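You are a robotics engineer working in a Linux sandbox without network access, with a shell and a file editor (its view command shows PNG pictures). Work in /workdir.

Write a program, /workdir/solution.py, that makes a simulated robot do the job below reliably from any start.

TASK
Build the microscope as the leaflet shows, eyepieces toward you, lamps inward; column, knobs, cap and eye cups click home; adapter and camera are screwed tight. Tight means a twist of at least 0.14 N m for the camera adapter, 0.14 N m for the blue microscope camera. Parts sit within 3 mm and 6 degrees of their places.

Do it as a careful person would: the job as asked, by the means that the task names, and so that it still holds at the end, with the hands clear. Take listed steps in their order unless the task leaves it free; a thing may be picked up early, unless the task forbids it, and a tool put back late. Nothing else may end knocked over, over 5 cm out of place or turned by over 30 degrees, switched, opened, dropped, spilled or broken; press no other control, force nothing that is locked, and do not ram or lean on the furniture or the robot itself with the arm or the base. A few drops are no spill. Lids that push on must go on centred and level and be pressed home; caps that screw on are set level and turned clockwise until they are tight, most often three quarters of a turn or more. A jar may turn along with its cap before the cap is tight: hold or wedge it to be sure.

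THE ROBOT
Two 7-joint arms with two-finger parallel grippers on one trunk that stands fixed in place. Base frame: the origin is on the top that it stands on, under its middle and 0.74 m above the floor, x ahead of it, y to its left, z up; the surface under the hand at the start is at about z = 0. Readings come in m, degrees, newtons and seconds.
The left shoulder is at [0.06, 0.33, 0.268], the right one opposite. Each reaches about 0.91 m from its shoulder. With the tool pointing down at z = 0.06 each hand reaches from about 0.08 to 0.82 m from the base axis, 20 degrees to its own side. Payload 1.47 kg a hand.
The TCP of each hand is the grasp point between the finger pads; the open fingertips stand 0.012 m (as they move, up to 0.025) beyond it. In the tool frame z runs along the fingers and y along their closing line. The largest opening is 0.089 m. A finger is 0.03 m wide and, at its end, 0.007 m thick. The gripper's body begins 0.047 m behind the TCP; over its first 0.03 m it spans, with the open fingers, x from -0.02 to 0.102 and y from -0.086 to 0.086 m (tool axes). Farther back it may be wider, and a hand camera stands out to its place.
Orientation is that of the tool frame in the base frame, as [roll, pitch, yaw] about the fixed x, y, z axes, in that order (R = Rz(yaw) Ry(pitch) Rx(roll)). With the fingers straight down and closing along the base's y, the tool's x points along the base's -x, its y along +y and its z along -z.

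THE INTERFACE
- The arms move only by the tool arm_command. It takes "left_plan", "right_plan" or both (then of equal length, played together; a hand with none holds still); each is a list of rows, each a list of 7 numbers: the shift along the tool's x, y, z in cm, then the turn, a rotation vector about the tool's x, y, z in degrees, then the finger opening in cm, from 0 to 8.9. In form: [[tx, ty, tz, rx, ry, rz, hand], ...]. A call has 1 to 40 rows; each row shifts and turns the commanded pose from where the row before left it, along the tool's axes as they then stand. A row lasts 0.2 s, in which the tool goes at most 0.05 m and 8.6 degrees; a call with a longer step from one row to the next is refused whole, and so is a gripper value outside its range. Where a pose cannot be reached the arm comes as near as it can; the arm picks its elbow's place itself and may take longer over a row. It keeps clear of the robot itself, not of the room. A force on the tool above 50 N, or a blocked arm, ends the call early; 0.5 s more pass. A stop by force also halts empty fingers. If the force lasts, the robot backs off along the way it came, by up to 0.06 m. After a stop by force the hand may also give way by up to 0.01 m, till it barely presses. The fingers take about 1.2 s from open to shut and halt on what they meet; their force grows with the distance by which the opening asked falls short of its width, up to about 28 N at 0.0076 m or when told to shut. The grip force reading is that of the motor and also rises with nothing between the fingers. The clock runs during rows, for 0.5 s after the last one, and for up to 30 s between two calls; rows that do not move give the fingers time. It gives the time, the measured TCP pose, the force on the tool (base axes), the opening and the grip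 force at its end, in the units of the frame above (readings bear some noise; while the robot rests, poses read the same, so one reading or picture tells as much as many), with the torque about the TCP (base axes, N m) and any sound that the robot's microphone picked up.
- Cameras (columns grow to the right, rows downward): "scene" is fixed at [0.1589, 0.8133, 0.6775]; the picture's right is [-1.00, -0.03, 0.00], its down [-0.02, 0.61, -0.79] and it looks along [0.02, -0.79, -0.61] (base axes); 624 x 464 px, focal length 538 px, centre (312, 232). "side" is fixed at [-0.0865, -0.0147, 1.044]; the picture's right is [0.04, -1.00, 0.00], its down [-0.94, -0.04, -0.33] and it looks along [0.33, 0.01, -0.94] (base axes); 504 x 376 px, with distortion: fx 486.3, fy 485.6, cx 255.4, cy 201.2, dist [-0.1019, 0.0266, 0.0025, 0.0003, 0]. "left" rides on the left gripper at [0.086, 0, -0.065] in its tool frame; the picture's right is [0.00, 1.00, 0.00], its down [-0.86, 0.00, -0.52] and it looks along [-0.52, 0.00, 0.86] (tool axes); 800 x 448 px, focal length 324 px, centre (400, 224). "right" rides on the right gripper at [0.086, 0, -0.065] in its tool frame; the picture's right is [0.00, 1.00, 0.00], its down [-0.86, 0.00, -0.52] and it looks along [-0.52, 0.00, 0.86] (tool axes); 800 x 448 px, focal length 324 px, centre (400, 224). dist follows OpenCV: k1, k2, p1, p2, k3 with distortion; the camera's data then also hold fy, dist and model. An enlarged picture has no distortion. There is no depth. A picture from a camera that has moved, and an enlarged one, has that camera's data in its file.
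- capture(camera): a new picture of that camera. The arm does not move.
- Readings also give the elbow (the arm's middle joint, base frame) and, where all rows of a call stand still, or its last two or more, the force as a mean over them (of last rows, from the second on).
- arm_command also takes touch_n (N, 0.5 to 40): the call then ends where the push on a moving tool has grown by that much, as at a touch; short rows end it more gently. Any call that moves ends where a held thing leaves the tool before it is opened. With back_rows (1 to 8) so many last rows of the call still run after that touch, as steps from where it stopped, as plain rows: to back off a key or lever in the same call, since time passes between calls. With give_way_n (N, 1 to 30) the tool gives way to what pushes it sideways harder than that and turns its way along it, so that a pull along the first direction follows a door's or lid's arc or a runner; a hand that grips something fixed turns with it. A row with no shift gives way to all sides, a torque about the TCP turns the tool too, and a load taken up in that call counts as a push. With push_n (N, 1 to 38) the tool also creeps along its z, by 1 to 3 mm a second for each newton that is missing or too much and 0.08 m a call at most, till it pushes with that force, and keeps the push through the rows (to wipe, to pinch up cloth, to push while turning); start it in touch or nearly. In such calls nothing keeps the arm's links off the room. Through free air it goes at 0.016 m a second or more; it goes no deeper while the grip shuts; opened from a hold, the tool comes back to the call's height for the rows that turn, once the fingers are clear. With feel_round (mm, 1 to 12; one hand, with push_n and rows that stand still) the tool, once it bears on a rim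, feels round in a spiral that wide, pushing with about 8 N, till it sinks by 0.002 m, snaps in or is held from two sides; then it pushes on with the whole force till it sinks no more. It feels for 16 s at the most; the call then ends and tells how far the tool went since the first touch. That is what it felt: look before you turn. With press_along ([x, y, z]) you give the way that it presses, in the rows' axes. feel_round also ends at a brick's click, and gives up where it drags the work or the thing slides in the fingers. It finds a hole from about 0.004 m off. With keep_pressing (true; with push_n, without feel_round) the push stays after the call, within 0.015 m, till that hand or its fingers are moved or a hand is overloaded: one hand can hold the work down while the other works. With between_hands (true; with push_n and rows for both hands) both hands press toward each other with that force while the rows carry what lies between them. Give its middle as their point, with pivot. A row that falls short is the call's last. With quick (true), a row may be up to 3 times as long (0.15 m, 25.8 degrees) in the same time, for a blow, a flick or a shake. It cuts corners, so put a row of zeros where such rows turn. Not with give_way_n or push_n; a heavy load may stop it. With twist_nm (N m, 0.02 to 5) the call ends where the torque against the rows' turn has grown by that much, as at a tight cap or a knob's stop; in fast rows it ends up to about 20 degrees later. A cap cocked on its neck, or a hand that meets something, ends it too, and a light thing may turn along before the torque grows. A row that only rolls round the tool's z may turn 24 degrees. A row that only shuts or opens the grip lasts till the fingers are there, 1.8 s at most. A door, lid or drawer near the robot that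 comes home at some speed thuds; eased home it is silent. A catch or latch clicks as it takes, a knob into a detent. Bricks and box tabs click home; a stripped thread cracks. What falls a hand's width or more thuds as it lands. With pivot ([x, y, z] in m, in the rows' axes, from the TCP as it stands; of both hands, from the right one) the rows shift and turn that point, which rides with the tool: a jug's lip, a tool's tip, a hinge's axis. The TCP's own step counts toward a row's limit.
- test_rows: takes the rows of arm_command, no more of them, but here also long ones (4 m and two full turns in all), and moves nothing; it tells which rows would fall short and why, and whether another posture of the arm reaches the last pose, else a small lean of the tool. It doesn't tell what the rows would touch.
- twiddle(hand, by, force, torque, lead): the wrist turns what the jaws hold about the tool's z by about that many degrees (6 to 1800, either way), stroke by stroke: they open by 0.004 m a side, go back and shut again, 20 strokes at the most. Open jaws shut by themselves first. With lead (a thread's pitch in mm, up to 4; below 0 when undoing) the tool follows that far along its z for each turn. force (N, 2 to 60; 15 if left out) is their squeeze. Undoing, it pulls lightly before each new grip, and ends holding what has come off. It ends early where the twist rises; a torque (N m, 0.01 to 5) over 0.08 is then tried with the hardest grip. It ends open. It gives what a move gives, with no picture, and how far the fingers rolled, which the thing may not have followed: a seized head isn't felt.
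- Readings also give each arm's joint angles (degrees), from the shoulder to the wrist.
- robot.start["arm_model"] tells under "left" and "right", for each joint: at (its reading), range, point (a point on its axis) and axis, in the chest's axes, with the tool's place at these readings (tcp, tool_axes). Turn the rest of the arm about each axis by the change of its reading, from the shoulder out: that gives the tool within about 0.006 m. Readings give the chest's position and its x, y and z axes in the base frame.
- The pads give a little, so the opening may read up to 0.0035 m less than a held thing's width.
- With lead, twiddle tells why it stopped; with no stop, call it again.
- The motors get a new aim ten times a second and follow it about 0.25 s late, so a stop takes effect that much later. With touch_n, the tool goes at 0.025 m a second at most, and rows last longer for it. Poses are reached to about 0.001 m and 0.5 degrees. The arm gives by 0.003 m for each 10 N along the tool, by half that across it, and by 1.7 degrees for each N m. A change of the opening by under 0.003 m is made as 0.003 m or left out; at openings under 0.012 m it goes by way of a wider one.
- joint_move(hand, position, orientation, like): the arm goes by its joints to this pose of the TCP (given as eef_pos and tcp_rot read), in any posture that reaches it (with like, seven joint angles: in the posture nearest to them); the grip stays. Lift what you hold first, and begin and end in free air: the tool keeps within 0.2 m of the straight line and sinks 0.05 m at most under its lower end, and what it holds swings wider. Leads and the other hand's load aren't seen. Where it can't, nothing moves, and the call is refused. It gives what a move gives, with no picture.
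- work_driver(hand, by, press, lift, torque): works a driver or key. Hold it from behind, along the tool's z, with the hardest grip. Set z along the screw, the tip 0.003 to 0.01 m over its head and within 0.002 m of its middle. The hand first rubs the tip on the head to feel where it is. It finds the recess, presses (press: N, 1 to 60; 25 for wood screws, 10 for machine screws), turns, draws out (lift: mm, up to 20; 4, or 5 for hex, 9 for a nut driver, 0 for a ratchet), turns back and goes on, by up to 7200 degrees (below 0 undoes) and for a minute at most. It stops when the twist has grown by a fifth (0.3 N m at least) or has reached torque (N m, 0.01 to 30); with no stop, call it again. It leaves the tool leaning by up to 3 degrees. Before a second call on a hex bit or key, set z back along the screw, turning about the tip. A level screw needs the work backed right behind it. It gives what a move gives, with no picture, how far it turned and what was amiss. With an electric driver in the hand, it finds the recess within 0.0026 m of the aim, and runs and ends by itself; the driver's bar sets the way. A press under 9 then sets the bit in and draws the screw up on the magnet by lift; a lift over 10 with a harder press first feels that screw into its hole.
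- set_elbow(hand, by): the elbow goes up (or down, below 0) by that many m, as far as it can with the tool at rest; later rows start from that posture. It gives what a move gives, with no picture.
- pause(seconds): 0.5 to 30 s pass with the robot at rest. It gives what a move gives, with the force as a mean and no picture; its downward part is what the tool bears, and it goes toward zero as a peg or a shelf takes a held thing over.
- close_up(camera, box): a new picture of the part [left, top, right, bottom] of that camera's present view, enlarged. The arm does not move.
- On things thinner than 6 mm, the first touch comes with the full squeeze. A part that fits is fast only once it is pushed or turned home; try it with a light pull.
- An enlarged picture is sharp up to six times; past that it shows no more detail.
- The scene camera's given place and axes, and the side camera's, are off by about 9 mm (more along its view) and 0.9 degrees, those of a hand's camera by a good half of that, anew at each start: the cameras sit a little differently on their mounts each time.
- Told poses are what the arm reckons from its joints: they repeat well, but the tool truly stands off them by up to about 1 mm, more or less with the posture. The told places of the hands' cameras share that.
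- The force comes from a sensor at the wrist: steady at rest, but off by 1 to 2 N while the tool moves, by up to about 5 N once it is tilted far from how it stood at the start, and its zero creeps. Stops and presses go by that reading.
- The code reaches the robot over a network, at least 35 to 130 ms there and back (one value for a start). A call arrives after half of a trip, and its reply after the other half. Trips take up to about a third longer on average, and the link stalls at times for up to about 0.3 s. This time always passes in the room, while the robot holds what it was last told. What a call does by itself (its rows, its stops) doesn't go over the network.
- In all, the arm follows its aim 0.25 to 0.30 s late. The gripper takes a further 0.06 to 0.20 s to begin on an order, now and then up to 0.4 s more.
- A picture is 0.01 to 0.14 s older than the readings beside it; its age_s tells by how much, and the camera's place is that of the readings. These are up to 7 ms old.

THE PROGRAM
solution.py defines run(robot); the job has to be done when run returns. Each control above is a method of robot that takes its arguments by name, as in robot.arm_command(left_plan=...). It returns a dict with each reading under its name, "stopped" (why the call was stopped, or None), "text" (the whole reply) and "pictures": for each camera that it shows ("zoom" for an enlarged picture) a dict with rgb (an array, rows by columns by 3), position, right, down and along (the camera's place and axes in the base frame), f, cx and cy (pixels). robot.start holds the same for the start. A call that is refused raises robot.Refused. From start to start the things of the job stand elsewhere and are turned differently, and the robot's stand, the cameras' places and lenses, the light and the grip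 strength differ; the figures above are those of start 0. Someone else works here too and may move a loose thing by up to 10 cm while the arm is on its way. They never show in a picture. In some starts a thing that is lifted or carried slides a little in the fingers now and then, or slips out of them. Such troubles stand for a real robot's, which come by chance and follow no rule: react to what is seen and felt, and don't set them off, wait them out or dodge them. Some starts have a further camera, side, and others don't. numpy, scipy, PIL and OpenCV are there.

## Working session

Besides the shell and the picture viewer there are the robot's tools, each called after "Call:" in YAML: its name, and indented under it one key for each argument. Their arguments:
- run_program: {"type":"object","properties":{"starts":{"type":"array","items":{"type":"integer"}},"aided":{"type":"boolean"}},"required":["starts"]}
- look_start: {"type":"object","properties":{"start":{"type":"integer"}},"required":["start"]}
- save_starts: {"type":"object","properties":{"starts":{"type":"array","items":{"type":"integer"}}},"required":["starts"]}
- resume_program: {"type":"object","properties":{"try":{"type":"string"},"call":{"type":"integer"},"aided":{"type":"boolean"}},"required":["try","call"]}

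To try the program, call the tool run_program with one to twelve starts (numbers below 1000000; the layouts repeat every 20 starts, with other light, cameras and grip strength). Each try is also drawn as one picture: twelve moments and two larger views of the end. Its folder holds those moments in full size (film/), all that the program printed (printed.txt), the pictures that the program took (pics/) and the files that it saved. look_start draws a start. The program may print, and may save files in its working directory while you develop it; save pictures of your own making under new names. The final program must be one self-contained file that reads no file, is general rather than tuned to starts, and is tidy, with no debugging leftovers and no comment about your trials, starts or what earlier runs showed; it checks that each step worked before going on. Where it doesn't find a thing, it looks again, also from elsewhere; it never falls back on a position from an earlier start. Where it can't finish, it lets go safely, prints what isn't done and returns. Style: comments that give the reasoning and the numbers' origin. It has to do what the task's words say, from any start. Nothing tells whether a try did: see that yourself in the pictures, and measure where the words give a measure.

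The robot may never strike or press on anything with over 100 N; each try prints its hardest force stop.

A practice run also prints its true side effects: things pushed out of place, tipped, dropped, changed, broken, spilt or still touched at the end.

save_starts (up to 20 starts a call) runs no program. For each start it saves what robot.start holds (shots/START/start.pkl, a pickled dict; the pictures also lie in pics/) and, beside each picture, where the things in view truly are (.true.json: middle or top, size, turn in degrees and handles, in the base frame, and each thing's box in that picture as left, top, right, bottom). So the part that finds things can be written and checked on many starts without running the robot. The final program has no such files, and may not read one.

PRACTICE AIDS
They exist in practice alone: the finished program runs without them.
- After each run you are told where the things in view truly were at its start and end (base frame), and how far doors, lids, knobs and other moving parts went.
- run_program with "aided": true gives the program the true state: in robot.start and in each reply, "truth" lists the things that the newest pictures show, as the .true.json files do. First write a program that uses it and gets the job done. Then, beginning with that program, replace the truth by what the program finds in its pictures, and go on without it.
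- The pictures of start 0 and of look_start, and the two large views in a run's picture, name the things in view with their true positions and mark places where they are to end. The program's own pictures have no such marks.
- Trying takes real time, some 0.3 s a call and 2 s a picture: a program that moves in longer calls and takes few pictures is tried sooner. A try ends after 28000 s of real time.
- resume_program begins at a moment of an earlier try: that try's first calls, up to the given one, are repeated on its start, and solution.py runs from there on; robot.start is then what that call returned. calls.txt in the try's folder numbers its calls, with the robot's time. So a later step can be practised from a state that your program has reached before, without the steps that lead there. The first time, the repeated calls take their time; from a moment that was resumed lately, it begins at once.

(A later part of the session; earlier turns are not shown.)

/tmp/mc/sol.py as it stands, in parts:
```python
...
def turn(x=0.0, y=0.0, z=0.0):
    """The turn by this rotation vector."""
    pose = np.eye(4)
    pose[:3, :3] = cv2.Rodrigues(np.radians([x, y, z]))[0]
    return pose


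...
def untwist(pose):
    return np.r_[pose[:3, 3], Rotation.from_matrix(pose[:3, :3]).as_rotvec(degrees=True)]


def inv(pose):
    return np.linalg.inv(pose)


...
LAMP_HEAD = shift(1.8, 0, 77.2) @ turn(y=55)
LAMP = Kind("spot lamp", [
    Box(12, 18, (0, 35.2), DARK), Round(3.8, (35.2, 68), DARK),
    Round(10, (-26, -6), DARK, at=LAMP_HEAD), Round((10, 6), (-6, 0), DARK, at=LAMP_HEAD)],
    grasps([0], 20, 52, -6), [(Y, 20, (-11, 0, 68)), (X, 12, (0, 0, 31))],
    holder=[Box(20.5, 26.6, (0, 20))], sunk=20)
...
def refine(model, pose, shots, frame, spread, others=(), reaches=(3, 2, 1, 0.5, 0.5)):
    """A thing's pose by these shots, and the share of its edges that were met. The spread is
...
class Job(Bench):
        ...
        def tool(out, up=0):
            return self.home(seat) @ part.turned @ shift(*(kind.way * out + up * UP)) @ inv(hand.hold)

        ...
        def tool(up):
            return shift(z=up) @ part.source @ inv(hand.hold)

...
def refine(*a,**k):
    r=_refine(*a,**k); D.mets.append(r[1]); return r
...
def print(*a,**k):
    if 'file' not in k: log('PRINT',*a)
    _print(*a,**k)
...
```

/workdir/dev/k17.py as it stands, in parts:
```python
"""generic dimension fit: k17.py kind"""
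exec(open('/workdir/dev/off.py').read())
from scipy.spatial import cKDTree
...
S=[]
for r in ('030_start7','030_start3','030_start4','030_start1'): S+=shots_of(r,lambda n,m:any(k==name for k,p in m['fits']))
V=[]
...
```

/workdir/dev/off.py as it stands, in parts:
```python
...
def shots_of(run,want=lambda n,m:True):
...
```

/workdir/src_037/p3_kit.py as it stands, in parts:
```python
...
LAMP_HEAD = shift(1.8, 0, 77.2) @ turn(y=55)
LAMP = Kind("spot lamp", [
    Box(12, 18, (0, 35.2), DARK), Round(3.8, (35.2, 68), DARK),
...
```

View /workdir/pics/a.png

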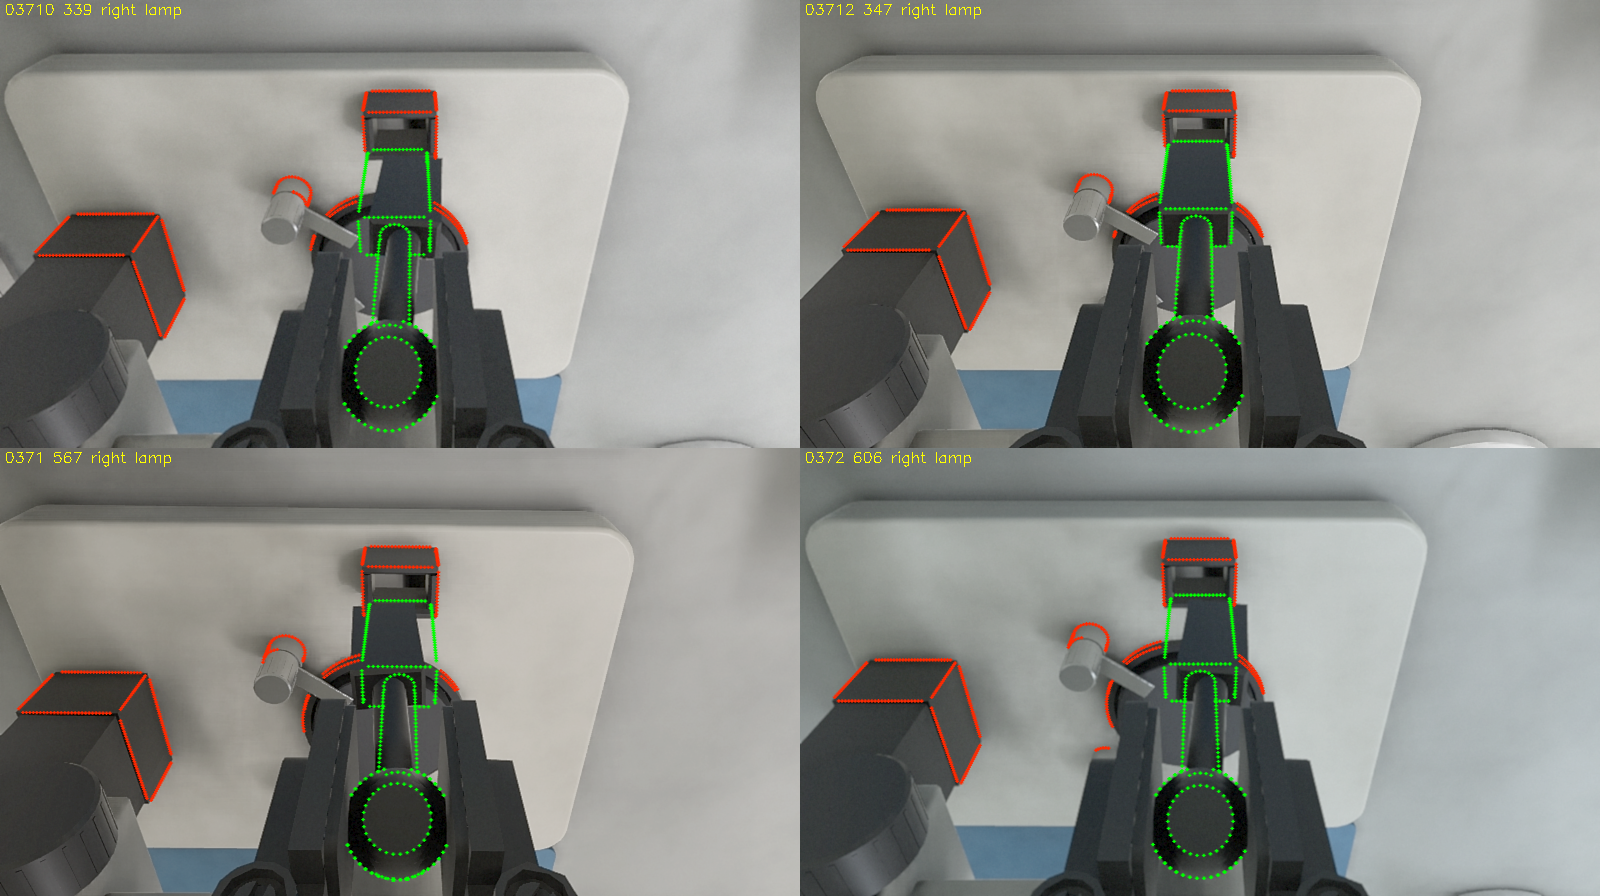

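```bash
cd /workdir; cat src/p5_vision.py; cat dev/off.py; cat dev/w.py
```

```text
# ----------------------------------------------------------------------------------------
# Pictures. A thing is measured by laying its model's edges on those in the picture.
# ----------------------------------------------------------------------------------------


class View:
    """What a hand's camera has before it, with the tool at some pose."""

    def __init__(self, hand, tool):
        self.hand, self.width, self.tool = hand, hand.width, tool
        self.in_front = [(fingers(self.width), tool)]
        if hand.part:
            self.in_front.append((hand.part.kind.model, tool @ hand.hold))
        self.focal, self.centre, self.size = hand.focal, hand.half, 2 * hand.half

    @property
    def camera(self):
        return self.tool @ self.hand.mount

    def pixels(self, points):
        """Where points given in the camera's frame appear."""
        return points[..., :2] / np.maximum(points[..., 2:], 1) * self.focal + self.centre

    def outline(self, model, pose, others=(), spacing=1.5):
        """The edge points of the model that should show, with their directions. The pose
        is in the camera's frame; others are (model, pose) pairs that may hide them."""
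        points, ways = model.outline(inv(pose)[:3, 3], spacing)
        pixels = self.pixels(apply(pose, points))
        seen = ((pixels > 4) & (pixels < self.size - 5)).all(-1)
        in_front = [body for body in self.in_front if model.solids and body[0] is not model]
        for other, place in [*others, *in_front]:
            back = inv(place) @ self.camera
            seen[seen] = ~other.hides(back[:3, 3], apply(back @ pose, points[seen]), -0.7)
        return points[seen], ways[seen]


class Shot(View):
    """A picture from a hand's camera, and how the hand stood when it was taken."""

    def __init__(self, picture, hand):
        super().__init__(hand, tool_behind(picture))
        self.focal = picture["f"]
        self.centre = np.array([picture["cx"], picture["cy"]]) - 0.5
        # In logarithms an edge is as strong in shadow as in light; the 20 quiets the grain in black.
        self.image = cv2.GaussianBlur(np.log(picture["rgb"].astype(np.float32) + 20), (0, 0), 0.8)
        self.size = np.array(self.image.shape[1::-1])
        self.white = None

    def brightest(self):
        """The table fills much of any wide picture, and so tells what white is in this light."""
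        light = self.image.mean(2)
        low, high = np.percentile(light, (75, 95))
        return self.image[(light >= low) & (light <= high)].mean(0)

    def tones(self):
        """For each tone, the pixels that have it. The trays are blue and have no tone."""
        red, green, blue = cv2.split(self.image - self.white)
        neutral = np.abs(blue - red) < 0.3
        return {DARK: neutral & (green < -0.7), PALE: neutral & (green > -0.8), SHINY: neutral,
                BLUE: blue - green > 0.36, GOLD: red - blue > 0.3}

    def clear(self):
        """The pixels that neither the fingers nor what they hold cover."""
        mask = np.ones(self.size[::-1], np.uint8)
        for model, pose in self.in_front:
            for shape in model.solids:
                pixels = self.pixels(apply(inv(self.camera) @ pose @ shape.at, shape.skin(8)))
                cv2.fillConvexPoly(mask, cv2.convexHull(np.round(pixels).astype(np.int32)), 0)
        return mask

    def normals(self, pose, points, ways):
        along = self.pixels(apply(pose, points + 0.1 * ways)) - self.pixels(apply(pose, points))
        return along[:, ::-1] * (-1, 1) / (norm(along)[:, None] + 1e-12)

    def edges_near(self, pixels, normals, reach):
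        """Looks across each expected edge, up to reach pixels each way. Gives how far off the
        likeliest edge lies, and its strength, which is zero where there is none."""
        reach = max(2, int(reach))
        offsets = np.arange(-reach - 2, reach + 3)
        profile = 0
        for slide in (-3, -1.5, 0, 1.5, 3):   # a mean along the edge, against the grain
            spots = (pixels + slide * normals[:, ::-1] * (1, -1))[:, None] + offsets[:, None] * normals[:, None]
            profile += cv2.remap(self.image, spots.astype(np.float32), None, cv2.INTER_LINEAR,
                                 borderMode=cv2.BORDER_REPLICATE) / 5
        slope = norm(profile[:, 2:] - profile[:, :-2])
        before, here, after, offsets = slope[:, :-2], slope[:, 1:-1], slope[:, 2:], offsets[2:-2]
        peaks = (here >= before) & (here >= after) & (here > 0.07)   # grain stays under 0.07
        merit = peaks * np.minimum(here, 0.5) * np.exp(-(offsets / reach) ** 2)
        best = np.arange(len(pixels)), merit.argmax(1)
        fine = 0.5 * (before - after)[best] / np.minimum((before - 2 * here + after)[best], -1e-6)
        return offsets[best[1]] + np.clip(fine, -0.5, 0.5), peaks[best] * np.minimum(here[best] / 0.4, 1)


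def fit(views, spread, reaches):
    """Finds the numbers that lay models' edges on those of pictures.

    Each view is (shot, model, place, others); place(numbers) is the model's pose in the
    camera's frame. The numbers are expected within spread of zero, and the edges within each
    of the reaches (mm) in turn. Gives the numbers and the share of the edges that were met."""
    spread = np.array(spread, float)
    numbers, met = np.zeros(len(spread)), []
    for reach in reaches:
        matches, met = [], []
        for shot, model, place, others in views:
            pose = place(numbers)
            points, ways = shot.outline(model, pose, others)
            if len(points) > 5:
                seen = apply(pose, points)
                scale = shot.focal / np.median(seen[:, 2])   # pixels to a mm
                pixels, normals = shot.pixels(seen), shot.normals(pose, points, ways)
                offsets, strength = shot.edges_near(pixels, normals, reach * scale)
                matches.append((shot, place, points, pixels + offsets[:, None] * normals, normals / scale, strength))
                met.append((strength > 0) & (np.abs(offsets) < max(0.4 * scale, 1)))
        if not matches:
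            return numbers, 0.0

        def misses(trial):
            return np.concatenate([((shot.pixels(apply(place(trial), points)) - found) * normals).sum(1)
                                   for shot, place, points, found, normals, _ in matches])

        # Points on one edge err alike, so a view counts as some 20 readings, each good to 0.15 mm.
        trust = np.concatenate([match[-1] * min(1, 20 / (match[-1].sum() + 1)) for match in matches]) / 0.15 ** 2
        miss = misses(numbers)
        rates = np.array([misses(numbers + 0.01 * unit) - miss for unit in np.eye(len(spread))]).T / 0.01
        step = np.zeros(len(spread))
        for _ in range(12):
            weighted = rates.T * trust / (1 + ((miss + rates @ step) / (reach / 4)) ** 2)
            step = -np.linalg.solve(weighted @ rates + np.diag(spread ** -2), weighted @ miss + numbers / spread ** 2)
        numbers = numbers + step
    return numbers, np.concatenate(met).mean()


def refine(model, pose, shots, frame, spread, others=(), reaches=(3, 2, 1, 0.5, 0.5)):
    """A thing's pose by these shots, and the share of its edges that were met. The spread is
    six numbers: how far it may be shifted along the frame's axes, and turned about them."""
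    def moved(numbers):
        return frame @ twist(numbers) @ inv(frame) @ pose

    views = [(shot, model, lambda numbers, back=inv(shot.camera): back @ moved(numbers), others) for shot in shots]
    numbers, met = fit(views, spread, reaches)
    return moved(numbers), met
"""offline: load saved shots"""
import pickle,time,json,glob,os,sys
for f in('p1_frames','p2_shapes','p3_kit','p4_arm','p5_vision','p6_search'): exec(open(f'/workdir/src/{f}.py').read())
np.set_printoptions(suppress=True,linewidth=200,precision=2)
CAL={'left':np.array([-0.592, -1.092, 8.14, 0.417, -0.067, 0.08]),'right':np.array([4.872, -4.027, 5.565, 0.172, -0.309, -0.26])}
class FH:
    def __init__(s,n,w,m): s.name,s.width,s.mount,s.part,s.focal,s.half=n,w,m,None,324,np.array([400,224])
def load(f,hand=None,width=88.9):
    d=json.load(open(f+'.json')); d['rgb']=cv2.imread(f+'.png')[...,::-1]; n=d.get('hand',hand)
    s=Shot(d,FH(n,d.get('width',width),np.array(d['mount']) if 'mount' in d else MOUNT@twist(CAL[n]))); s.rgb=d['rgb']; s.name=os.path.basename(f); s.d=d; return s
def overlay(shot,items,others=(),g=.6):
    im=(255*(shot.rgb/255.)**g).astype('u1').copy()
    for k,(m,p) in enumerate(items):
        q=inv(shot.camera)@p; P,_=shot.outline(m,q,[*others,*[x for x in items if x[1] is not p and x[0].solids]])
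        for u in shot.pixels(apply(q,P)): cv2.circle(im,tuple(np.round(u*16).astype(int)),18,[(255,40,0),(0,255,0),(255,0,255),(255,255,0)][k%4],-1,cv2.LINE_AA,4)
    cv2.putText(im,shot.name,(4,14),0,.5,(255,255,0)); return im
def sheet(ims,out='/workdir/pics/a.png',cols=2,sc=1):
    ims=[cv2.resize(i,None,fx=sc,fy=sc,interpolation=cv2.INTER_AREA) for i in ims]; H=max(i.shape[0] for i in ims); W=max(i.shape[1] for i in ims)
    ims=[np.pad(i,((0,H-i.shape[0]),(0,W-i.shape[1]),(0,0))) for i in ims]
    while len(ims)%cols: ims.append(ims[0]*0)
    cv2.imwrite(out,np.vstack([np.hstack(ims[i:i+cols]) for i in range(0,len(ims),cols)])[...,::-1])

KINDS={k.name:k for k in KIT}
def shots_of(run,want=lambda n,m:True):
    M=pickle.load(open(f'/workdir/runs/{run}/meta.pkl','rb')); o=[]
    FS=sorted([f for f in glob.glob(f'/workdir/runs/{run}/pics/*.json') if '/000_' not in f and 'true' not in f],key=lambda f:int(os.path.basename(f).split('_')[0]))[-len(M):]
    assert len(FS)==len(M),(len(FS),len(M))
    for (n,m),f in zip(M.items(),FS):
        if not want(n,m): continue
        f=f[:-5]; d=json.load(open(f+'.json')); d['rgb']=cv2.imread(f+'.png')[...,::-1]; h=FH(m['hand'],m['width'],m['mount'])
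        if m['held']: h.part=type('T',(),dict(kind=KINDS[m['held'][0]])); h.hold=m['held'][1]
        s=Shot(d,h); s.white=s.brightest(); s.rgb=d['rgb']; s.name='%s %d %s'%(run[:3]+run[9:],n,m['step']); s.m=m; s.n=n; s.bodies=lambda but,m=m:[(KINDS[k].model,p) for k,p in m['things'] if not(k==but[0] and norm(p[:3,3]-but[1][:3,3])<15)]; o.append(s)
    return o


# ---- dev wrapper ----
import pickle, time, base64, traceback
np.set_printoptions(suppress=True,linewidth=250,precision=1)
class D: quiet=False; n=0; step='survey'; job=None; meta={}; f=None
def log(*a):
    if D.f is None: D.f=open('log.txt','w')
    print(D.n,*a,file=D.f,flush=True)
KINDS={k.name:k for k in KIT}
_call=Link.call
def call(self,c,**a):
    try: r=_call(self,c,**a)
    except Failure as e: D.n+=1; log('REFUSED',str(e)[:200]); raise
    D.n+=1
    if c in('capture','close_up'): return r
    ex=[x.replace('hand out of reach, approached as far as the arm can','OOR')[:130] for x in r['text'].split('\n') if x and not x.startswith(('clock','left_','right_','chest','left joints allow','right joints allow','head pan'))]
    ex=['TOUCH' if 'force on the tool changed' in x else x for x in ex]
    ex=[x.replace('hardest press','HP')[:40] if x.startswith('hardest press') else x for x in ex if not x.startswith('stops so far')]
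    if c=='joint_move' and (r['stopped'] or np.abs(wrap(np.array(r[a['hand']+'_joint angles'])-a['like'])).max()>4): ex.append('LIKE %s'%np.round(a['like']))
    for h in D.job.hands if [x for x in ex if x[:2]!='HP'] or not D.quiet else ():
        if a.get('hand')==h.name or h.name+'_plan' in a:
            o={k:v for k,v in a.items() if not k.endswith('_plan') and k not in('hand','position','orientation','like','press_along')}
            log('  ',h.name[0],'swing' if c=='joint_move' else len(a.get(h.name+'_plan',[])),o or '','t%.0f'%r['clock'],'p',h.pose[:3,3],'y%.0f'%heading(h.pose),'F',h.force,'M',r[h.name+'_moment'],'w%.1f'%h.width,'q' if c=='joint_move' or 'push_n' in a else '',h.joints.round().astype(int) if c=='joint_move' or 'push_n' in a else '','S%s'%(D.job.other(h).idle-D.job.other(h).force).round().astype(int) if D.job.other(h).steadying else '',ex or '')
    return r
Link.call=call
_look=Hand.look
def look(self,points=None):
    s=_look(self,points); s.n=D.n; J=D.job
    D.meta[D.n]=dict(step=D.step,hand=self.name,width=self.width,mount=self.mount,held=self.part and (self.part.kind.name,self.hold),things=[(t.kind.name,t.pose) for t in J.things if t.pose is not None],fits=[])
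    return s
Hand.look=look
_measure=Bench.measure; _refine=refine
def refine(*a,**k):
    r=_refine(*a,**k); D.mets.append(r[1]); return r
D.mets=[]
def measure(self,thing,shots,frame,spread,*a,**k):
    p=thing.pose; D.mets=[]; ok=_measure(self,thing,shots,frame,spread,*a,**k)
    log('SEE',thing.kind.name,[s.n for s in shots],ok,'met',np.round(D.mets,2).tolist(),'moved',untwist(inv(frame)@thing.pose@inv(p)@frame),'at',untwist(thing.pose))
    for s in shots: D.meta.get(s.n,{'fits':[]})['fits'].append((thing.kind.name,thing.pose))
    return ok
Bench.measure=measure
_ch=Job.check_hold
def check_hold(self,hand,shot=None):
    shot=shot or hand.look(apply(hand.pose@hand.hold,hand.part.kind.model.skin(10)))
    p=hand.hold; D.mets=[]; r=_ch(self,hand,shot); log('HOLD',shot.n,np.round(D.mets,2).tolist(),'moved',untwist(hand.hold@inv(p))); D.meta[shot.n]['fits'].append((hand.part.kind.name,shot.tool@hand.hold)); return r
Job.check_hold=check_hold
_si=Job.slide_in
def slide_in(self,hand,home,*a):
    log('   in  off',(inv(home)@hand.pose@hand.hold)[:3,3])
    try: return _si(self,hand,home,*a)
    finally: log('   out off',(inv(home)@hand.pose@hand.hold)[:3,3])
Job.slide_in=slide_in
_cr=Hand.creep
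def creep(self,goal,way,*a):
    e0=self.pose[:3,3]-goal[:3,3]; D.quiet=True; _cr(self,goal,way,*a); D.quiet=False; e=self.pose[:3,3]-goal[:3,3]; log('CREEP',e0-e0@way*way,'->',e-e@way*way,'%.1f'%(e@way),'p',self.pose[:3,3],'F',self.force)
Hand.creep=creep
_mf=Job.misfit
def misfit(self,seat,shots):
    r=_mf(self,seat,shots); log('FIT',r,untwist(inv(self.home(seat))@self.built[seat.name].pose),'head %.1f %.1f'%self.astray() if 'head' in self.built else ''); return r
Job.misfit=misfit
_print=print
def print(*a,**k):
    if 'file' not in k: log('PRINT',*a)
    _print(*a,**k)
_choose=Job.choose
def choose(self,*a):
    t=time.process_time(); r=_choose(self,*a); log('CHOSE',r[1].name,'lean','%.0f/%.0f'%(180-lean(r[0].pose@r[2].tool),180-lean(r[3]@r[2].tool)),'w',r[2].width,'yaw %.0f'%heading(r[0].pose@r[2].tool),'to','%.0f'%heading(r[3]@r[2].tool),'%.1fs'%(time.process_time()-t)); return r
Job.choose=choose
_ma=Overview.matches
def matches(self,*a):
    self.last=list(_ma(self,*a)); return self.last
Overview.matches=matches
_lh=Job.look_at_head
def look_at_head(self):
    _lh(self); log('HEAD %.1f %.1f'%self.astray())
Job.look_at_head=look_at_head
_find=Overview.find
def find(self,kind,*a,**k):
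    r=_find(self,kind,*a,**k); log('FIND',kind.name,[untwist(p) for p in r],[(round(float(m[0]),2),round(float(m[1]),2),round(lean(m[2]))) for m in sorted(self.last,key=lambda m:-m[0]*min(m[1],.8))[:4]]); return r
Overview.find=find
_mm=fine_mount
def fine_mount(*a):
    r=_mm(*a); log('MOUNT',untwist(inv(MOUNT)@r[0]).round(2).tolist(),round(r[1],2)); return r
def save(J,tag):
    ix=lambda t:None if t is None else [x is t for x in J.things].index(True)
    hs={id(k.holder):k.name for k in KIT if k.holder}
    S=dict(n=D.n,static=D.static,things=[(t.pose,ix(t.parent)) for t in J.things],holders=[(hs[id(m)],p) for m,p in J.fixtures if id(m) in hs],
           hands=[(h.mount,h.opening,h.offsets[-9:],ix(h.part),h.hold) for h in J.hands],built={k:ix(v) for k,v in J.built.items()},busy=J.hands.index(J.busy),sounds=J.link.sounds,clock=J.link.readings['clock'],
           more=[(h.white,h.steadying,h.way_out) for h in J.hands],idle=[h.idle for h in J.hands],laid=[t.laid for t in J.things])
    pickle.dump(S,open(f'state_{tag}.pkl','wb')); pickle.dump(D.meta,open('meta.pkl','wb'))
def restore(robot,S):
    for k,v in S['static'].items():
        if k=='pictures' or k not in robot.start: robot.start[k]=v
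    D.static=S['static']; J=D.job=Job(robot); D.n=S['n']; T=lambda i:None if i is None else J.things[i]
    for t,(p,i) in zip(J.things,S['things']): t.pose,t.parent=p,T(i)
    J.fixtures=[b for b in J.fixtures if b is not UNSEEN]+[(LEAFLET,shift(460))]+[(KINDS[n].holder,p) for n,p in S['holders']]
    for h,(m,o,off,i,hold) in zip(J.hands,S['hands']): h.mount,h.opening,h.offsets,h.part,h.hold=m,o,off,T(i),hold
    for k,i in S['built'].items(): J.things[i].seat=SEATS.get(k)
    J.built={k:T(i) for k,i in S['built'].items()}; J.busy=J.hands[S['busy']]; J.link.sounds=S['sounds']
    for h,m in zip(J.hands,S.get('more',[(np.log(np.array([190.,190,180])),False,[])]*2)): h.white,h.steadying,h.way_out=m
    for h,m in zip(J.hands,S.get('idle',[None,None])): h.idle=m
    for t,p in zip(J.things,S.get('laid',[t.pose for t in J.things])): t.laid=p
    J.square_up()
    log('resumed at clock',S['clock'],robot.start['clock']); return J
def begin(robot):
    if RESUME: return restore(robot,pickle.loads(base64.b64decode(RESUME)))
    D.static={k:v for k,v in robot.start.items() if k not in('pictures','text','truth')}; D.static['pictures']={h:{k:robot.start['pictures'][h][k] for k in('f','cx','cy')} for h in('left','right')}
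    J=D.job=Job(robot); J.survey(); return J
def run(robot):
    t0=time.time()
    try:
        J=begin(robot)
        if ORBIT: save(J,0); return orbit(J)
        for i,seat in enumerate(STEPS[:UNTIL]):
            if seat.name in J.built: continue
            D.step=seat.name; save(J,i); log('=====',i,seat.name,'real %.0f'%(time.time()-t0)); J.do(seat)
        save(J,'end'); J.clear_hands(); print('done',J.link.sounds,J.doubts)
    except Exception as e:
        log(traceback.format_exc()); print('FAILED',D.step,repr(e)[:200])
    finally:
        pickle.dump(D.meta,open('meta.pkl','wb'))
def orbit(J):
    for h,c,kinds in((J.hands[0],(300,310),(ARM,COLUMN,SPACER,CAP,CLIP,PLATE)),(J.hands[1],(300,-170),(HEAD,OBJECTIVE,CAMERA,ADAPTER,LAMP,EYEPIECE,CUP,KNOB))):
        J.park(J.other(h))
        for yaw in(90,30,-30,-90,-150,150):
            eye=np.r_[c+np.array([np.cos(np.radians(yaw)),np.sin(np.radians(yaw))])*(150,190),250]
            for dz in(0,40,80):
                T=shift(*eye)@shift(z=dz)@facing_down(yaw)@shift(-86,0,65); p=h.chain.posture([T])
                if p and p[0]<8 and clearance(apply(T,J.bulk(h)),J.bodies(),25)>=25: break
            else: continue
            try: J.travel(h,T)
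            except Failure as e: log(e); continue
            for k in kinds:
                for t in [t for t in J.things if t.kind is k][:2 if k is KNOB else 1]:
                    D.step=k.name; P=apply(t.pose,k.model.skin(10)); q=apply(inv(h.pose@h.mount),P.mean(0))
                    if (np.abs(q[:2]/q[2]*h.focal)<h.half).all(): s=h.look(P); D.meta[s.n]['fits'].append((k.name,t.pose))
```

```bash
cd /workdir; cat src/p1_frames.py; sed -n 1,235p src/p2_shapes.py
```

```text
import contextlib
import functools
import itertools
import re

import cv2
import numpy as np
from scipy.spatial.transform import Rotation

# ----------------------------------------------------------------------------------------
# Frames. Lengths are in mm and angles in degrees throughout; a pose is a 4 x 4 matrix.
# ----------------------------------------------------------------------------------------

UP = np.array([0.0, 0.0, 1.0])


def shift(x=0.0, y=0.0, z=0.0):
    pose = np.eye(4)
    pose[:3, 3] = x, y, z
    return pose


def turn(x=0.0, y=0.0, z=0.0):
    """The turn by this rotation vector."""
    pose = np.eye(4)
    pose[:3, :3] = cv2.Rodrigues(np.radians([x, y, z]))[0]
    return pose


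def twist(six):
    """A shift followed by a turn, from their six numbers."""
    pose = turn(*six[3:])
    pose[:3, 3] = six[:3]
    return pose


def untwist(pose):
    return np.r_[pose[:3, 3], Rotation.from_matrix(pose[:3, :3]).as_rotvec(degrees=True)]


def inv(pose):
    return np.linalg.inv(pose)


def apply(pose, points):
    return np.asarray(points, float) @ pose[:3, :3].T + pose[:3, 3]


def norm(vectors):
    return np.sqrt(np.einsum("...i,...i", vectors, vectors))


def heading(pose):
    return np.degrees(np.arctan2(pose[1, 0], pose[0, 0]))


def lean(pose):
    """How far the pose's z stands from the vertical."""
    return np.degrees(np.arccos(np.clip(pose[2, 2], -1, 1)))


def wrap(angle, period=360.0):
    return (angle + period / 2) % period - period / 2


def facing_down(yaw=0.0):
    """The tool with its fingers straight down and its camera on the side that yaw points to."""
    return turn(z=yaw) @ turn(x=180)


def points_round(middle, reach):
    return np.asarray(middle, float) + reach * np.array([*np.eye(3), *-np.eye(3)])


class Failure(Exception):
    """A step didn't work. The message says what was seen or felt."""


class NoRoom(Failure):
    """No grasp has room at both ends of a move."""


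class DeadEnd(Failure):
    """A failure that no further try would mend."""


# ----------------------------------------------------------------------------------------
# Shapes. One description of each thing serves to find it in pictures, to tell what it
# hides, and to keep the hand clear of it.
# ----------------------------------------------------------------------------------------

DARK, PALE, BLUE, GOLD, SHINY = range(5)   # a shiny thing has no colour of its own


def line(start, end, spacing):
    """Points along a line, short of its corners, each with the line's direction."""
    start, way = np.array(start, float), np.subtract(end, start)
    count = int(norm(way) / spacing) + 2
    share = 0.06 + 0.88 * (np.arange(count) + 0.5) / count
    return np.hstack([start + share[:, None] * way, np.tile(way / norm(way), (count, 1))])


def circle(radius, z, spacing):
    angle = np.linspace(0, 2 * np.pi, int(2 * np.pi * radius / spacing) + 6, endpoint=False)
    cos, sin, zero = np.cos(angle), np.sin(angle), np.zeros(len(angle))
    return np.c_[radius * cos, radius * sin, zero + z, -sin, cos, zero]


class Shape:
    """A piece of a thing, placed at `at` in the thing's frame. Without a tone it's only an
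    obstacle; with `edges` off it has edges too round or too buried to measure by."""
    solid, chamfer = True, 0.0

    def __init__(self, tone=None, at=np.eye(4), edges=True):
        self.tone, self.at, self.back = tone, at, inv(at)
        self.edges = edges and tone is not None


class Box(Shape):
    def __init__(self, x, y, z, *tone, corner=0.0, soft=0.0, **options):
        """Each size is (from, to), or one number for a width about zero. Its upright edges may be
        rounded by `corner`, and those round its top and bottom by `soft`."""
        super().__init__(*tone, **options)
        self.low, self.high = np.array([(-s / 2, s / 2) if np.isscalar(s) else s for s in (x, y, z)], float).T
        self.middle, self.soft = (self.low + self.high) / 2, soft
        # Its core is a prism with some facets to a corner. The box lies `soft` outside of that.
        facets = 3 if corner > soft else 0
        half = (self.high - self.low) / 2 - (corner, corner, soft)
        plan = np.array([half[:2] * signs + (corner - soft) * np.array([np.cos(angle), np.sin(angle)])
                         for quarter, signs in enumerate(((1, 1), (-1, 1), (-1, -1), (1, -1)))
                         for angle in np.pi / 2 * (quarter + np.linspace(0, 1, facets + 1))])
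        bottom, top = (self.middle + np.c_[plan, np.full(len(plan), z)] for z in (-half[2], half[2]))
        walls = np.cross(top - np.roll(top, 1, axis=0), (0, 0, 1))
        self.normals = np.vstack([walls / norm(walls)[:, None], (0, 0, -1), (0, 0, 1)])
        self.offsets = (self.normals * np.vstack([top, bottom[0], top[0]])).sum(1)
        self.lines = [edge for i in range(len(plan)) for edge in (   # ends, the two faces, and whether it's sharp
            (bottom[i - 1], bottom[i], i, -2, not soft), (top[i - 1], top[i], i, -1, not soft),
            (bottom[i], top[i], i, (i + 1) % len(plan), not corner))]

    def outline(self, eye, spacing):
        """Its sharp edges, and of the rounded ones those along which the view grazes it."""
        facing = self.normals @ eye > self.offsets
        lines = []
        for start, end, one, other, sharp in self.lines:
            if sharp or facing[one] != facing[other]:
                across = np.cross(end - start, eye - start)
                outward = self.soft * np.sign(across @ (start - self.middle)) * across / (norm(across) + 1e-9)
                lines.append(line(start + outward, end + outward, spacing))
        return np.vstack(lines or [np.zeros((0, 6))])

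    def skin(self, spacing):
        ticks = [np.linspace(a, b, int((b - a) / spacing) + 2) for a, b in zip(self.low, self.high)]
        grid = np.stack(np.meshgrid(*ticks), -1).reshape(-1, 3)
        return grid[((grid == self.low) | (grid == self.high)).any(1)]

    def crosses(self, eye, rays, inset):
        rates = rays @ self.normals.T
        shares = (self.offsets + 0.6 * self.soft - inset - self.normals @ eye) / np.where(rates == 0, 1e-9, rates)
        return np.where(rates < 0, shares, 0).max(1) < np.where(rates < 0, 1, shares).min(1)

    def distance(self, points):
        beyond = np.maximum(self.low - points, points - self.high)
        return norm(np.maximum(beyond, 0)) + np.minimum(beyond.max(1), 0)


class Round(Shape):
    def __init__(self, radius, z, *tone, bore=0.0, **options):
        """A cylinder about z, or a cone where radius is a pair. A bore is a hole in its top."""
        super().__init__(*tone, **options)
        self.radii, self.z = np.broadcast_to(np.array(radius, float), 2), np.array(z, float)
        self.bore, self.middle = bore, np.array([0, 0, np.mean(z)])

    def radius(self, z):
        return self.radii[0] + (self.radii[1] - self.radii[0]) * (z - self.z[0]) / (self.z[1] - self.z[0])

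    def outline(self, eye, spacing):
        lines = [circle(r, z, spacing) for r, z in zip(self.radii, self.z)]
        graze = self.radius(eye[2]) / max(norm(eye[:2]), 1e-9)
        if abs(graze) < 1:   # the two lines along which the view grazes the wall
            for angle in np.arctan2(eye[1], eye[0]) + np.array([1, -1]) * np.arccos(graze):
                ends = np.c_[self.radii * np.cos(angle), self.radii * np.sin(angle), self.z]
                lines.append(line(*ends, spacing))
        return np.vstack(lines)

    def skin(self, spacing):
        rings = [(self.radius(z), z) for z in np.linspace(*self.z, int(np.ptp(self.z) / spacing) + 2)]
        rings += [(r, z) for edge, z in zip(self.radii, self.z)
                  for r in np.arange(self.bore + spacing / 2, edge, spacing)]
        return np.vstack([circle(r, z, spacing)[:, :3] for r, z in rings])

    def crosses(self, eye, rays, inset):
        rays = np.where(np.abs(rays) < 1e-9, 1e-9, rays)
        a, b = (self.z[0] + inset - eye[2]) / rays[:, 2], (self.z[1] - inset - eye[2]) / rays[:, 2]
        enter, leave = np.clip(np.minimum(a, b), 0, 1), np.clip(np.maximum(a, b), 0, 1)
        nearest = np.clip(-(rays[:, :2] @ eye[:2]) / (rays[:, :2] ** 2).sum(1), enter, leave)
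        points = eye + np.stack([enter, nearest, leave])[..., None] * rays
        return (enter < leave) & (norm(points[..., :2]) < self.radius(points[..., 2]) - inset).any(0)

    def distance(self, points):
        z = points[:, 2]
        beyond = np.c_[norm(points[:, :2]) - self.radius(np.clip(z, *self.z)),
                       np.maximum(self.z[0] - z, z - self.z[1])]
        return norm(np.maximum(beyond, 0)) + np.minimum(beyond.max(1), 0)


class Rim(Shape):
    """An edge on a face, such as a hole's mouth: round (a radius) or square (two widths).
    Of a chamfered mouth it's the lower edge that stands out."""
    solid = False

    def __init__(self, size, z, chamfer=0.0, at=np.eye(4)):
        super().__init__(SHINY, at)
        self.size, self.z, self.chamfer = size, z, chamfer

    def outline(self, eye, spacing):
        if np.isscalar(self.size):
            return circle(self.size, self.z, spacing)
        corners = np.c_[np.array([(1, 1), (-1, 1), (-1, -1), (1, -1)]) * self.size / 2, np.full(4, self.z)]
        return np.vstack([line(corners[i - 1], corners[i], spacing) for i in range(4)])


class Stroke(Shape):
    """A single straight edge."""
    solid = False

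    def __init__(self, start, end):
        super().__init__(SHINY)
        self.ends = start, end

    def outline(self, eye, spacing):
        return line(*self.ends, spacing)


class Model:
    """Shapes that belong together. All points are given in the model's own frame."""

    def __init__(self, *shapes):
        self.shapes = shapes
        self.solids = [shape for shape in shapes if shape.solid]
        if self.solids:
            skin = self.skin(8)
            self.middle = (skin.min(0) + skin.max(0)) / 2
            self.radius = norm(skin - self.middle).max()

    def skin(self, spacing):
        """Points all over it, and one inside each of its shapes."""
        return np.vstack([apply(shape.at, [*shape.skin(spacing), shape.middle]) for shape in self.solids])

    def hides(self, eye, points, inset=0.25):
        """Which points it hides. The inset keeps its own edges in view; below zero it widens."""
        hidden = np.zeros(len(points), bool)
        for shape in self.solids:
            hidden |= shape.crosses(apply(shape.back, eye), (points - eye) @ shape.at[:3, :3], inset)
        return hidden

    def outline(self, eye, spacing):
        """The edges seen from eye: points, and their directions."""
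        edges = []
        for shape in self.shapes:
            if shape.edges:
                points, ways = np.hsplit(shape.outline(apply(shape.back, eye), spacing), 2)
                edges.append([apply(shape.at, points), apply(shape.at, points - (0, 0, shape.chamfer)),
                              ways @ shape.at[:3, :3].T])
        on_face, points, ways = map(np.vstack, zip(*edges))
        seen = ~self.hides(eye, on_face)
        return points[seen], ways[seen]

    def distance(self, points):
        return np.min([shape.distance(apply(shape.back, points)) for shape in self.solids], axis=0)


def clearance(points, bodies, least=20.0):
    """The least distance from these points to any of these (model, pose) pairs, up to `least`."""
    points = np.asarray(points)
    squares = np.einsum("ij,ij->i", points, points)
    for model, pose in bodies:
        middle = apply(pose, model.middle)
        near = points[squares - points @ (2 * middle) + middle @ middle < max(0, model.radius + least) ** 2]
        if len(near):
            least = min(least, model.distance((near - pose[:3, 3]) @ pose[:3, :3]).min())
    return least


# ----------------------------------------------------------------------------------------
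# The gripper, in the tool frame. Sizes are from the robot's data and from close-ups.
# ----------------------------------------------------------------------------------------

WIDE_OPEN = 88.9
PAD = 15.5   # half a finger's width
# The hand's camera as it is told: right along the tool's y, looking 31 degrees off its z.
MOUNT = shift(86.2, 0, -65) @ turn(y=-31.16) @ turn(z=90)


def tool_behind(picture):
    """The tool's pose, from where a hand camera's picture is told to have been taken."""
    camera = shift(*(1000 * np.array(picture["position"])))
    camera[:3, :3] = Rotation.from_matrix(np.c_[picture["right"], picture["down"], picture["along"]]).as_matrix()
    return camera @ inv(MOUNT)


def fingertip(opening):
    """How far the tips stand beyond the TCP. Each finger swings on a link 55 mm long, which
    stands 35.5 mm outward and 42 mm forward when the hand is wide open."""
    return 10.4 + np.sqrt(55 ** 2 - (35.465 - (WIDE_OPEN - opening) / 2) ** 2) - 42.04


def fingers(opening):
    tip, pad = fingertip(opening), opening / 2
    return Model(*[Box(2 * PAD, (pad, pad + thick), (tip - back, tip - front), at=turn(z=side))
                   for side in (0, 180) for thick, front, back in ((7, 0, 17), (14, 17, 50))])


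def palm(opening):
    """All of the hand that lies behind its fingers."""
    links = [Box(36, (max(opening / 2 - 5, 0), opening / 2 + 41), (-95, fingertip(opening) - 50), at=turn(z=side))
             for side in (0, 180)]
    return Model(*links,
                 Box(40, 110, (-77, -47)), Box(76, 110, (-200, -77)), Box((-56, -20), 44, (-125, -79)),
                 Box((66, 104), 44, (-95, -54)), Box((38, 80), 16, (-130, -80)))   # camera and its rod
```

```bash
cd /workdir; cat > dev/t_lamp.py <<'E'
exec(open('/workdir/dev/off.py').read())
ims=[]
for run in ['037_start1','037_start2','037_start10','037_start12','031_start7','030_start3','030_start8']:
    try: SS=shots_of(run,lambda n,m:m['held'] and m['held'][0]=='spot lamp')
    except Exception as e: print(run,repr(e)[:80]); continue
    for s in SS:
        hold=s.m['held'][1]; P=s.tool@hold
        ax=(hold@LAMP_HEAD)[:3,2]; fr=s.tool@turn(y=np.degrees(np.arctan2(ax[0],ax[2])))
        o=[]
        b,m=refine(LAMP.model,P,[s],s.tool,(0.4,0.3,0.4,0.2,0.5,0.2),reaches=(2,1,.5,.5)); o.append(round(m,2))
        for roll in(0,4,-4):
            g=fr@turn(z=roll)@inv(fr)@P
            b,m=refine(LAMP.model,g,[s],fr,(0.4,0.3,0.4,0.2,0.5,4)); o.append((round(m,2),untwist(inv(fr)@b@inv(P)@fr).round(1).tolist()))
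        print(s.name,s.m['hand'],*o)
E
python3 dev/t_lamp.py 2>&1 | sed 's/np.float64//g'
```

```text
0371 534 left lamp right 0.89 ((0.92), [-0.0, 0.0, 0.1, 0.0, 0.1, 1.2]) ((0.92), [-0.0, 0.0, 0.1, 0.0, 0.1, 1.2]) ((0.56), [-0.1, 0.0, 0.1, -0.0, 0.3, -4.8])
0371 537 left lamp right 0.74 ((0.94), [-0.2, 0.1, -0.2, -0.0, -0.2, 1.2]) ((0.95), [-0.2, 0.1, -0.2, -0.0, -0.2, 1.2]) ((0.94), [-0.2, 0.1, -0.1, -0.0, -0.1, 1.2])
0371 564 right lamp right 0.48 ((0.48), [0.4, 0.1, -0.2, 0.0, -0.7, -2.7]) ((1.0), [0.6, 0.1, -0.1, -0.0, -0.8, 4.1]) ((0.42), [0.4, 0.0, -0.2, 0.0, -0.7, -5.1])
0371 567 right lamp right 0.54 ((0.91), [0.3, 0.2, -0.2, -0.0, -0.3, 4.4]) ((0.91), [0.3, 0.2, -0.2, -0.0, -0.3, 4.4]) ((0.53), [0.3, -0.0, -0.1, 0.0, -0.1, -1.1])
0371 607 right lamp right 0.38 ((0.29), [-0.4, 0.1, 0.2, 0.0, 0.7, -1.8]) ((0.31), [0.1, -0.1, -0.0, 0.0, -0.1, 5.6]) ((0.26), [-0.4, 0.0, 0.2, -0.0, 0.7, -3.8])
0371 610 right lamp right 0.17 ((0.18), [0.9, -0.0, -0.3, -0.0, -1.4, -2.0]) ((0.37), [0.4, -0.7, -0.0, 0.0, -0.1, 7.7]) ((0.18), [0.4, 0.5, -0.1, 0.0, -0.6, -3.6])
0371 766 right lamp left 0.84 ((0.85), [-0.4, -0.1, -0.2, 0.1, 0.3, 0.2]) ((0.84), [-0.4, -0.1, -0.2, 0.1, 0.3, 0.2]) ((0.84), [-0.4, -0.1, -0.2, 0.1, 0.3, 0.2])
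0371 787 right lamp left 0.7 ((0.71), [0.0, -0.0, -0.2, 0.0, -0.2, 0.2]) ((0.69), [0.0, 0.1, -0.2, 0.0, -0.2, 0.5]) ((0.7), [0.0, -0.1, -0.2, 0.0, -0.2, -0.2])
0372 577 left lamp right 1.0 ((1.0), [0.3, 0.0, -0.1, 0.0, -0.5, 0.6]) ((1.0), [0.3, 0.0, -0.1, -0.0, -0.5, 0.7]) ((1.0), [0.3, 0.0, -0.1, 0.0, -0.5, 0.5])
0372 580 left lamp right 0.82 ((0.86), [-0.1, 0.1, -0.2, -0.0, -0.1, 0.6]) ((0.87), [-0.1, 0.1, -0.2, 0.0, -0.1, 0.7]) ((0.87), [-0.1, 0.0, -0.2, -0.0, -0.1, 0.6])
0372 603 right lamp right 1.0 ((1.0), [0.3, -0.0, -0.1, -0.0, -0.4, -0.2]) ((0.82), [0.2, -0.1, -0.1, -0.1, -0.4, 1.8]) ((1.0), [0.3, -0.0, -0.1, 0.0, -0.4, -0.3])
0372 606 right lamp right 0.44 ((0.77), [0.3, -0.2, -0.3, 0.0, -0.5, -4.6]) ((0.43), [0.2, 0.2, -0.1, -0.0, 0.0, 4.0]) ((0.77), [0.3, -0.2, -0.3, 0.0, -0.5, -4.6])
03710 310 left lamp right 0.89 ((0.89), [0.4, 0.0, -0.2, 0.0, -0.7, 0.1]) ((0.74), [0.4, -0.1, -0.2, -0.1, -0.7, 3.5]) ((0.74), [0.4, 0.1, -0.2, 0.1, -0.7, -2.7])
03710 313 left lamp right 0.87 ((0.87), [0.3, -0.0, -0.3, 0.0, -0.2, 0.1]) ((0.85), [0.3, 0.0, -0.3, 0.0, -0.2, 0.1]) ((0.87), [0.3, -0.0, -0.3, 0.0, -0.2, 0.1])
03710 336 right lamp right 0.12 ((1.0), [0.8, -0.0, -0.4, -0.0, -1.5, -3.6]) ((1.0), [0.8, -0.0, -0.4, -0.1, -1.5, -3.5]) ((1.0), [0.8, -0.0, -0.4, 0.0, -1.5, -3.7])
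03710 339 right lamp right 0.46 ((0.86), [0.1, -0.2, -0.3, 0.0, -0.5, -3.9]) ((0.47), [0.0, 0.1, -0.1, -0.0, -0.2, 4.5]) ((0.86), [0.1, -0.2, -0.3, 0.0, -0.5, -3.9])
03710 400 right lamp right 0.37 ((0.76), [-0.2, -0.5, -0.4, 0.0, -0.5, -4.4]) ((0.34), [-0.3, 0.4, -0.4, 0.0, -0.5, 4.1]) ((0.76), [-0.2, -0.5, -0.4, 0.0, -0.5, -4.4])
03710 449 right lamp left 0.84 ((0.84), [0.3, -0.2, -0.6, 0.0, -0.1, 0.1]) ((0.84), [0.3, -0.2, -0.6, 0.0, -0.0, 0.2]) ((0.84), [0.3, -0.2, -0.6, 0.1, -0.1, -0.0])
03710 483 right lamp left 0.49 ((0.47), [-0.4, 0.0, -0.1, 0.0, 0.0, -0.2]) ((0.5), [-0.3, -0.0, -0.5, 0.0, 0.1, -0.2]) ((0.31), [-0.2, -0.2, -0.0, 0.1, 0.1, -6.2])
03712 314 left lamp right 0.91 ((0.91), [0.3, -0.0, 0.0, 0.0, -0.3, 0.2]) ((0.68), [0.2, -0.1, -0.1, -0.1, -0.3, 2.4]) ((0.64), [0.2, 0.1, -0.1, 0.1, -0.3, -2.5])
03712 317 left lamp right 0.88 ((0.89), [-0.1, -0.0, -0.2, 0.0, 0.0, 0.3]) ((0.89), [-0.1, -0.0, -0.2, 0.0, 0.0, 0.3]) ((0.89), [-0.1, -0.0, -0.2, 0.0, 0.0, 0.3])
03712 344 right lamp right 0.94 ((0.94), [0.3, -0.0, -0.1, -0.0, -0.4, 0.3]) ((0.63), [0.2, -0.1, -0.1, -0.1, -0.3, 4.3]) ((0.78), [0.2, 0.1, -0.1, 0.1, -0.4, -3.4])
03712 347 right lamp right 0.93 ((0.94), [0.1, 0.0, -0.1, -0.0, -0.0, 0.4]) ((0.94), [0.1, 0.0, -0.1, -0.0, -0.0, 0.4]) ((0.93), [0.1, 0.0, -0.1, -0.0, -0.0, 0.4])
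0303 316 left lamp right 0.96 ((0.95), [0.3, -0.0, -0.0, -0.0, -0.4, 0.5]) ((0.65), [0.2, -0.1, -0.1, -0.1, -0.4, 4.5]) ((0.52), [0.2, 0.0, -0.1, 0.0, -0.3, -6.0])
0303 319 left lamp right 0.93 ((0.94), [0.1, 0.0, -0.2, 0.0, -0.3, 0.6]) ((0.94), [0.1, 0.0, -0.2, 0.0, -0.3, 0.6]) ((0.94), [0.1, 0.0, -0.2, 0.0, -0.3, 0.6])
0303 367 right lamp right 1.0 ((1.0), [0.4, -0.0, -0.1, -0.0, -0.5, 0.2]) ((0.67), [0.3, -0.1, -0.1, -0.1, -0.5, 4.4]) ((0.58), [0.2, 0.1, -0.1, 0.1, -0.4, -4.8])
0303 370 right lamp right 0.9 ((0.9), [0.1, -0.0, -0.3, -0.0, -0.2, 0.2]) ((0.9), [0.1, -0.0, -0.3, 0.0, -0.2, 0.2]) ((0.9), [0.1, -0.0, -0.3, -0.0, -0.2, 0.2])
030_start8 FileNotFoundError(2, 'No such file or directory')
```

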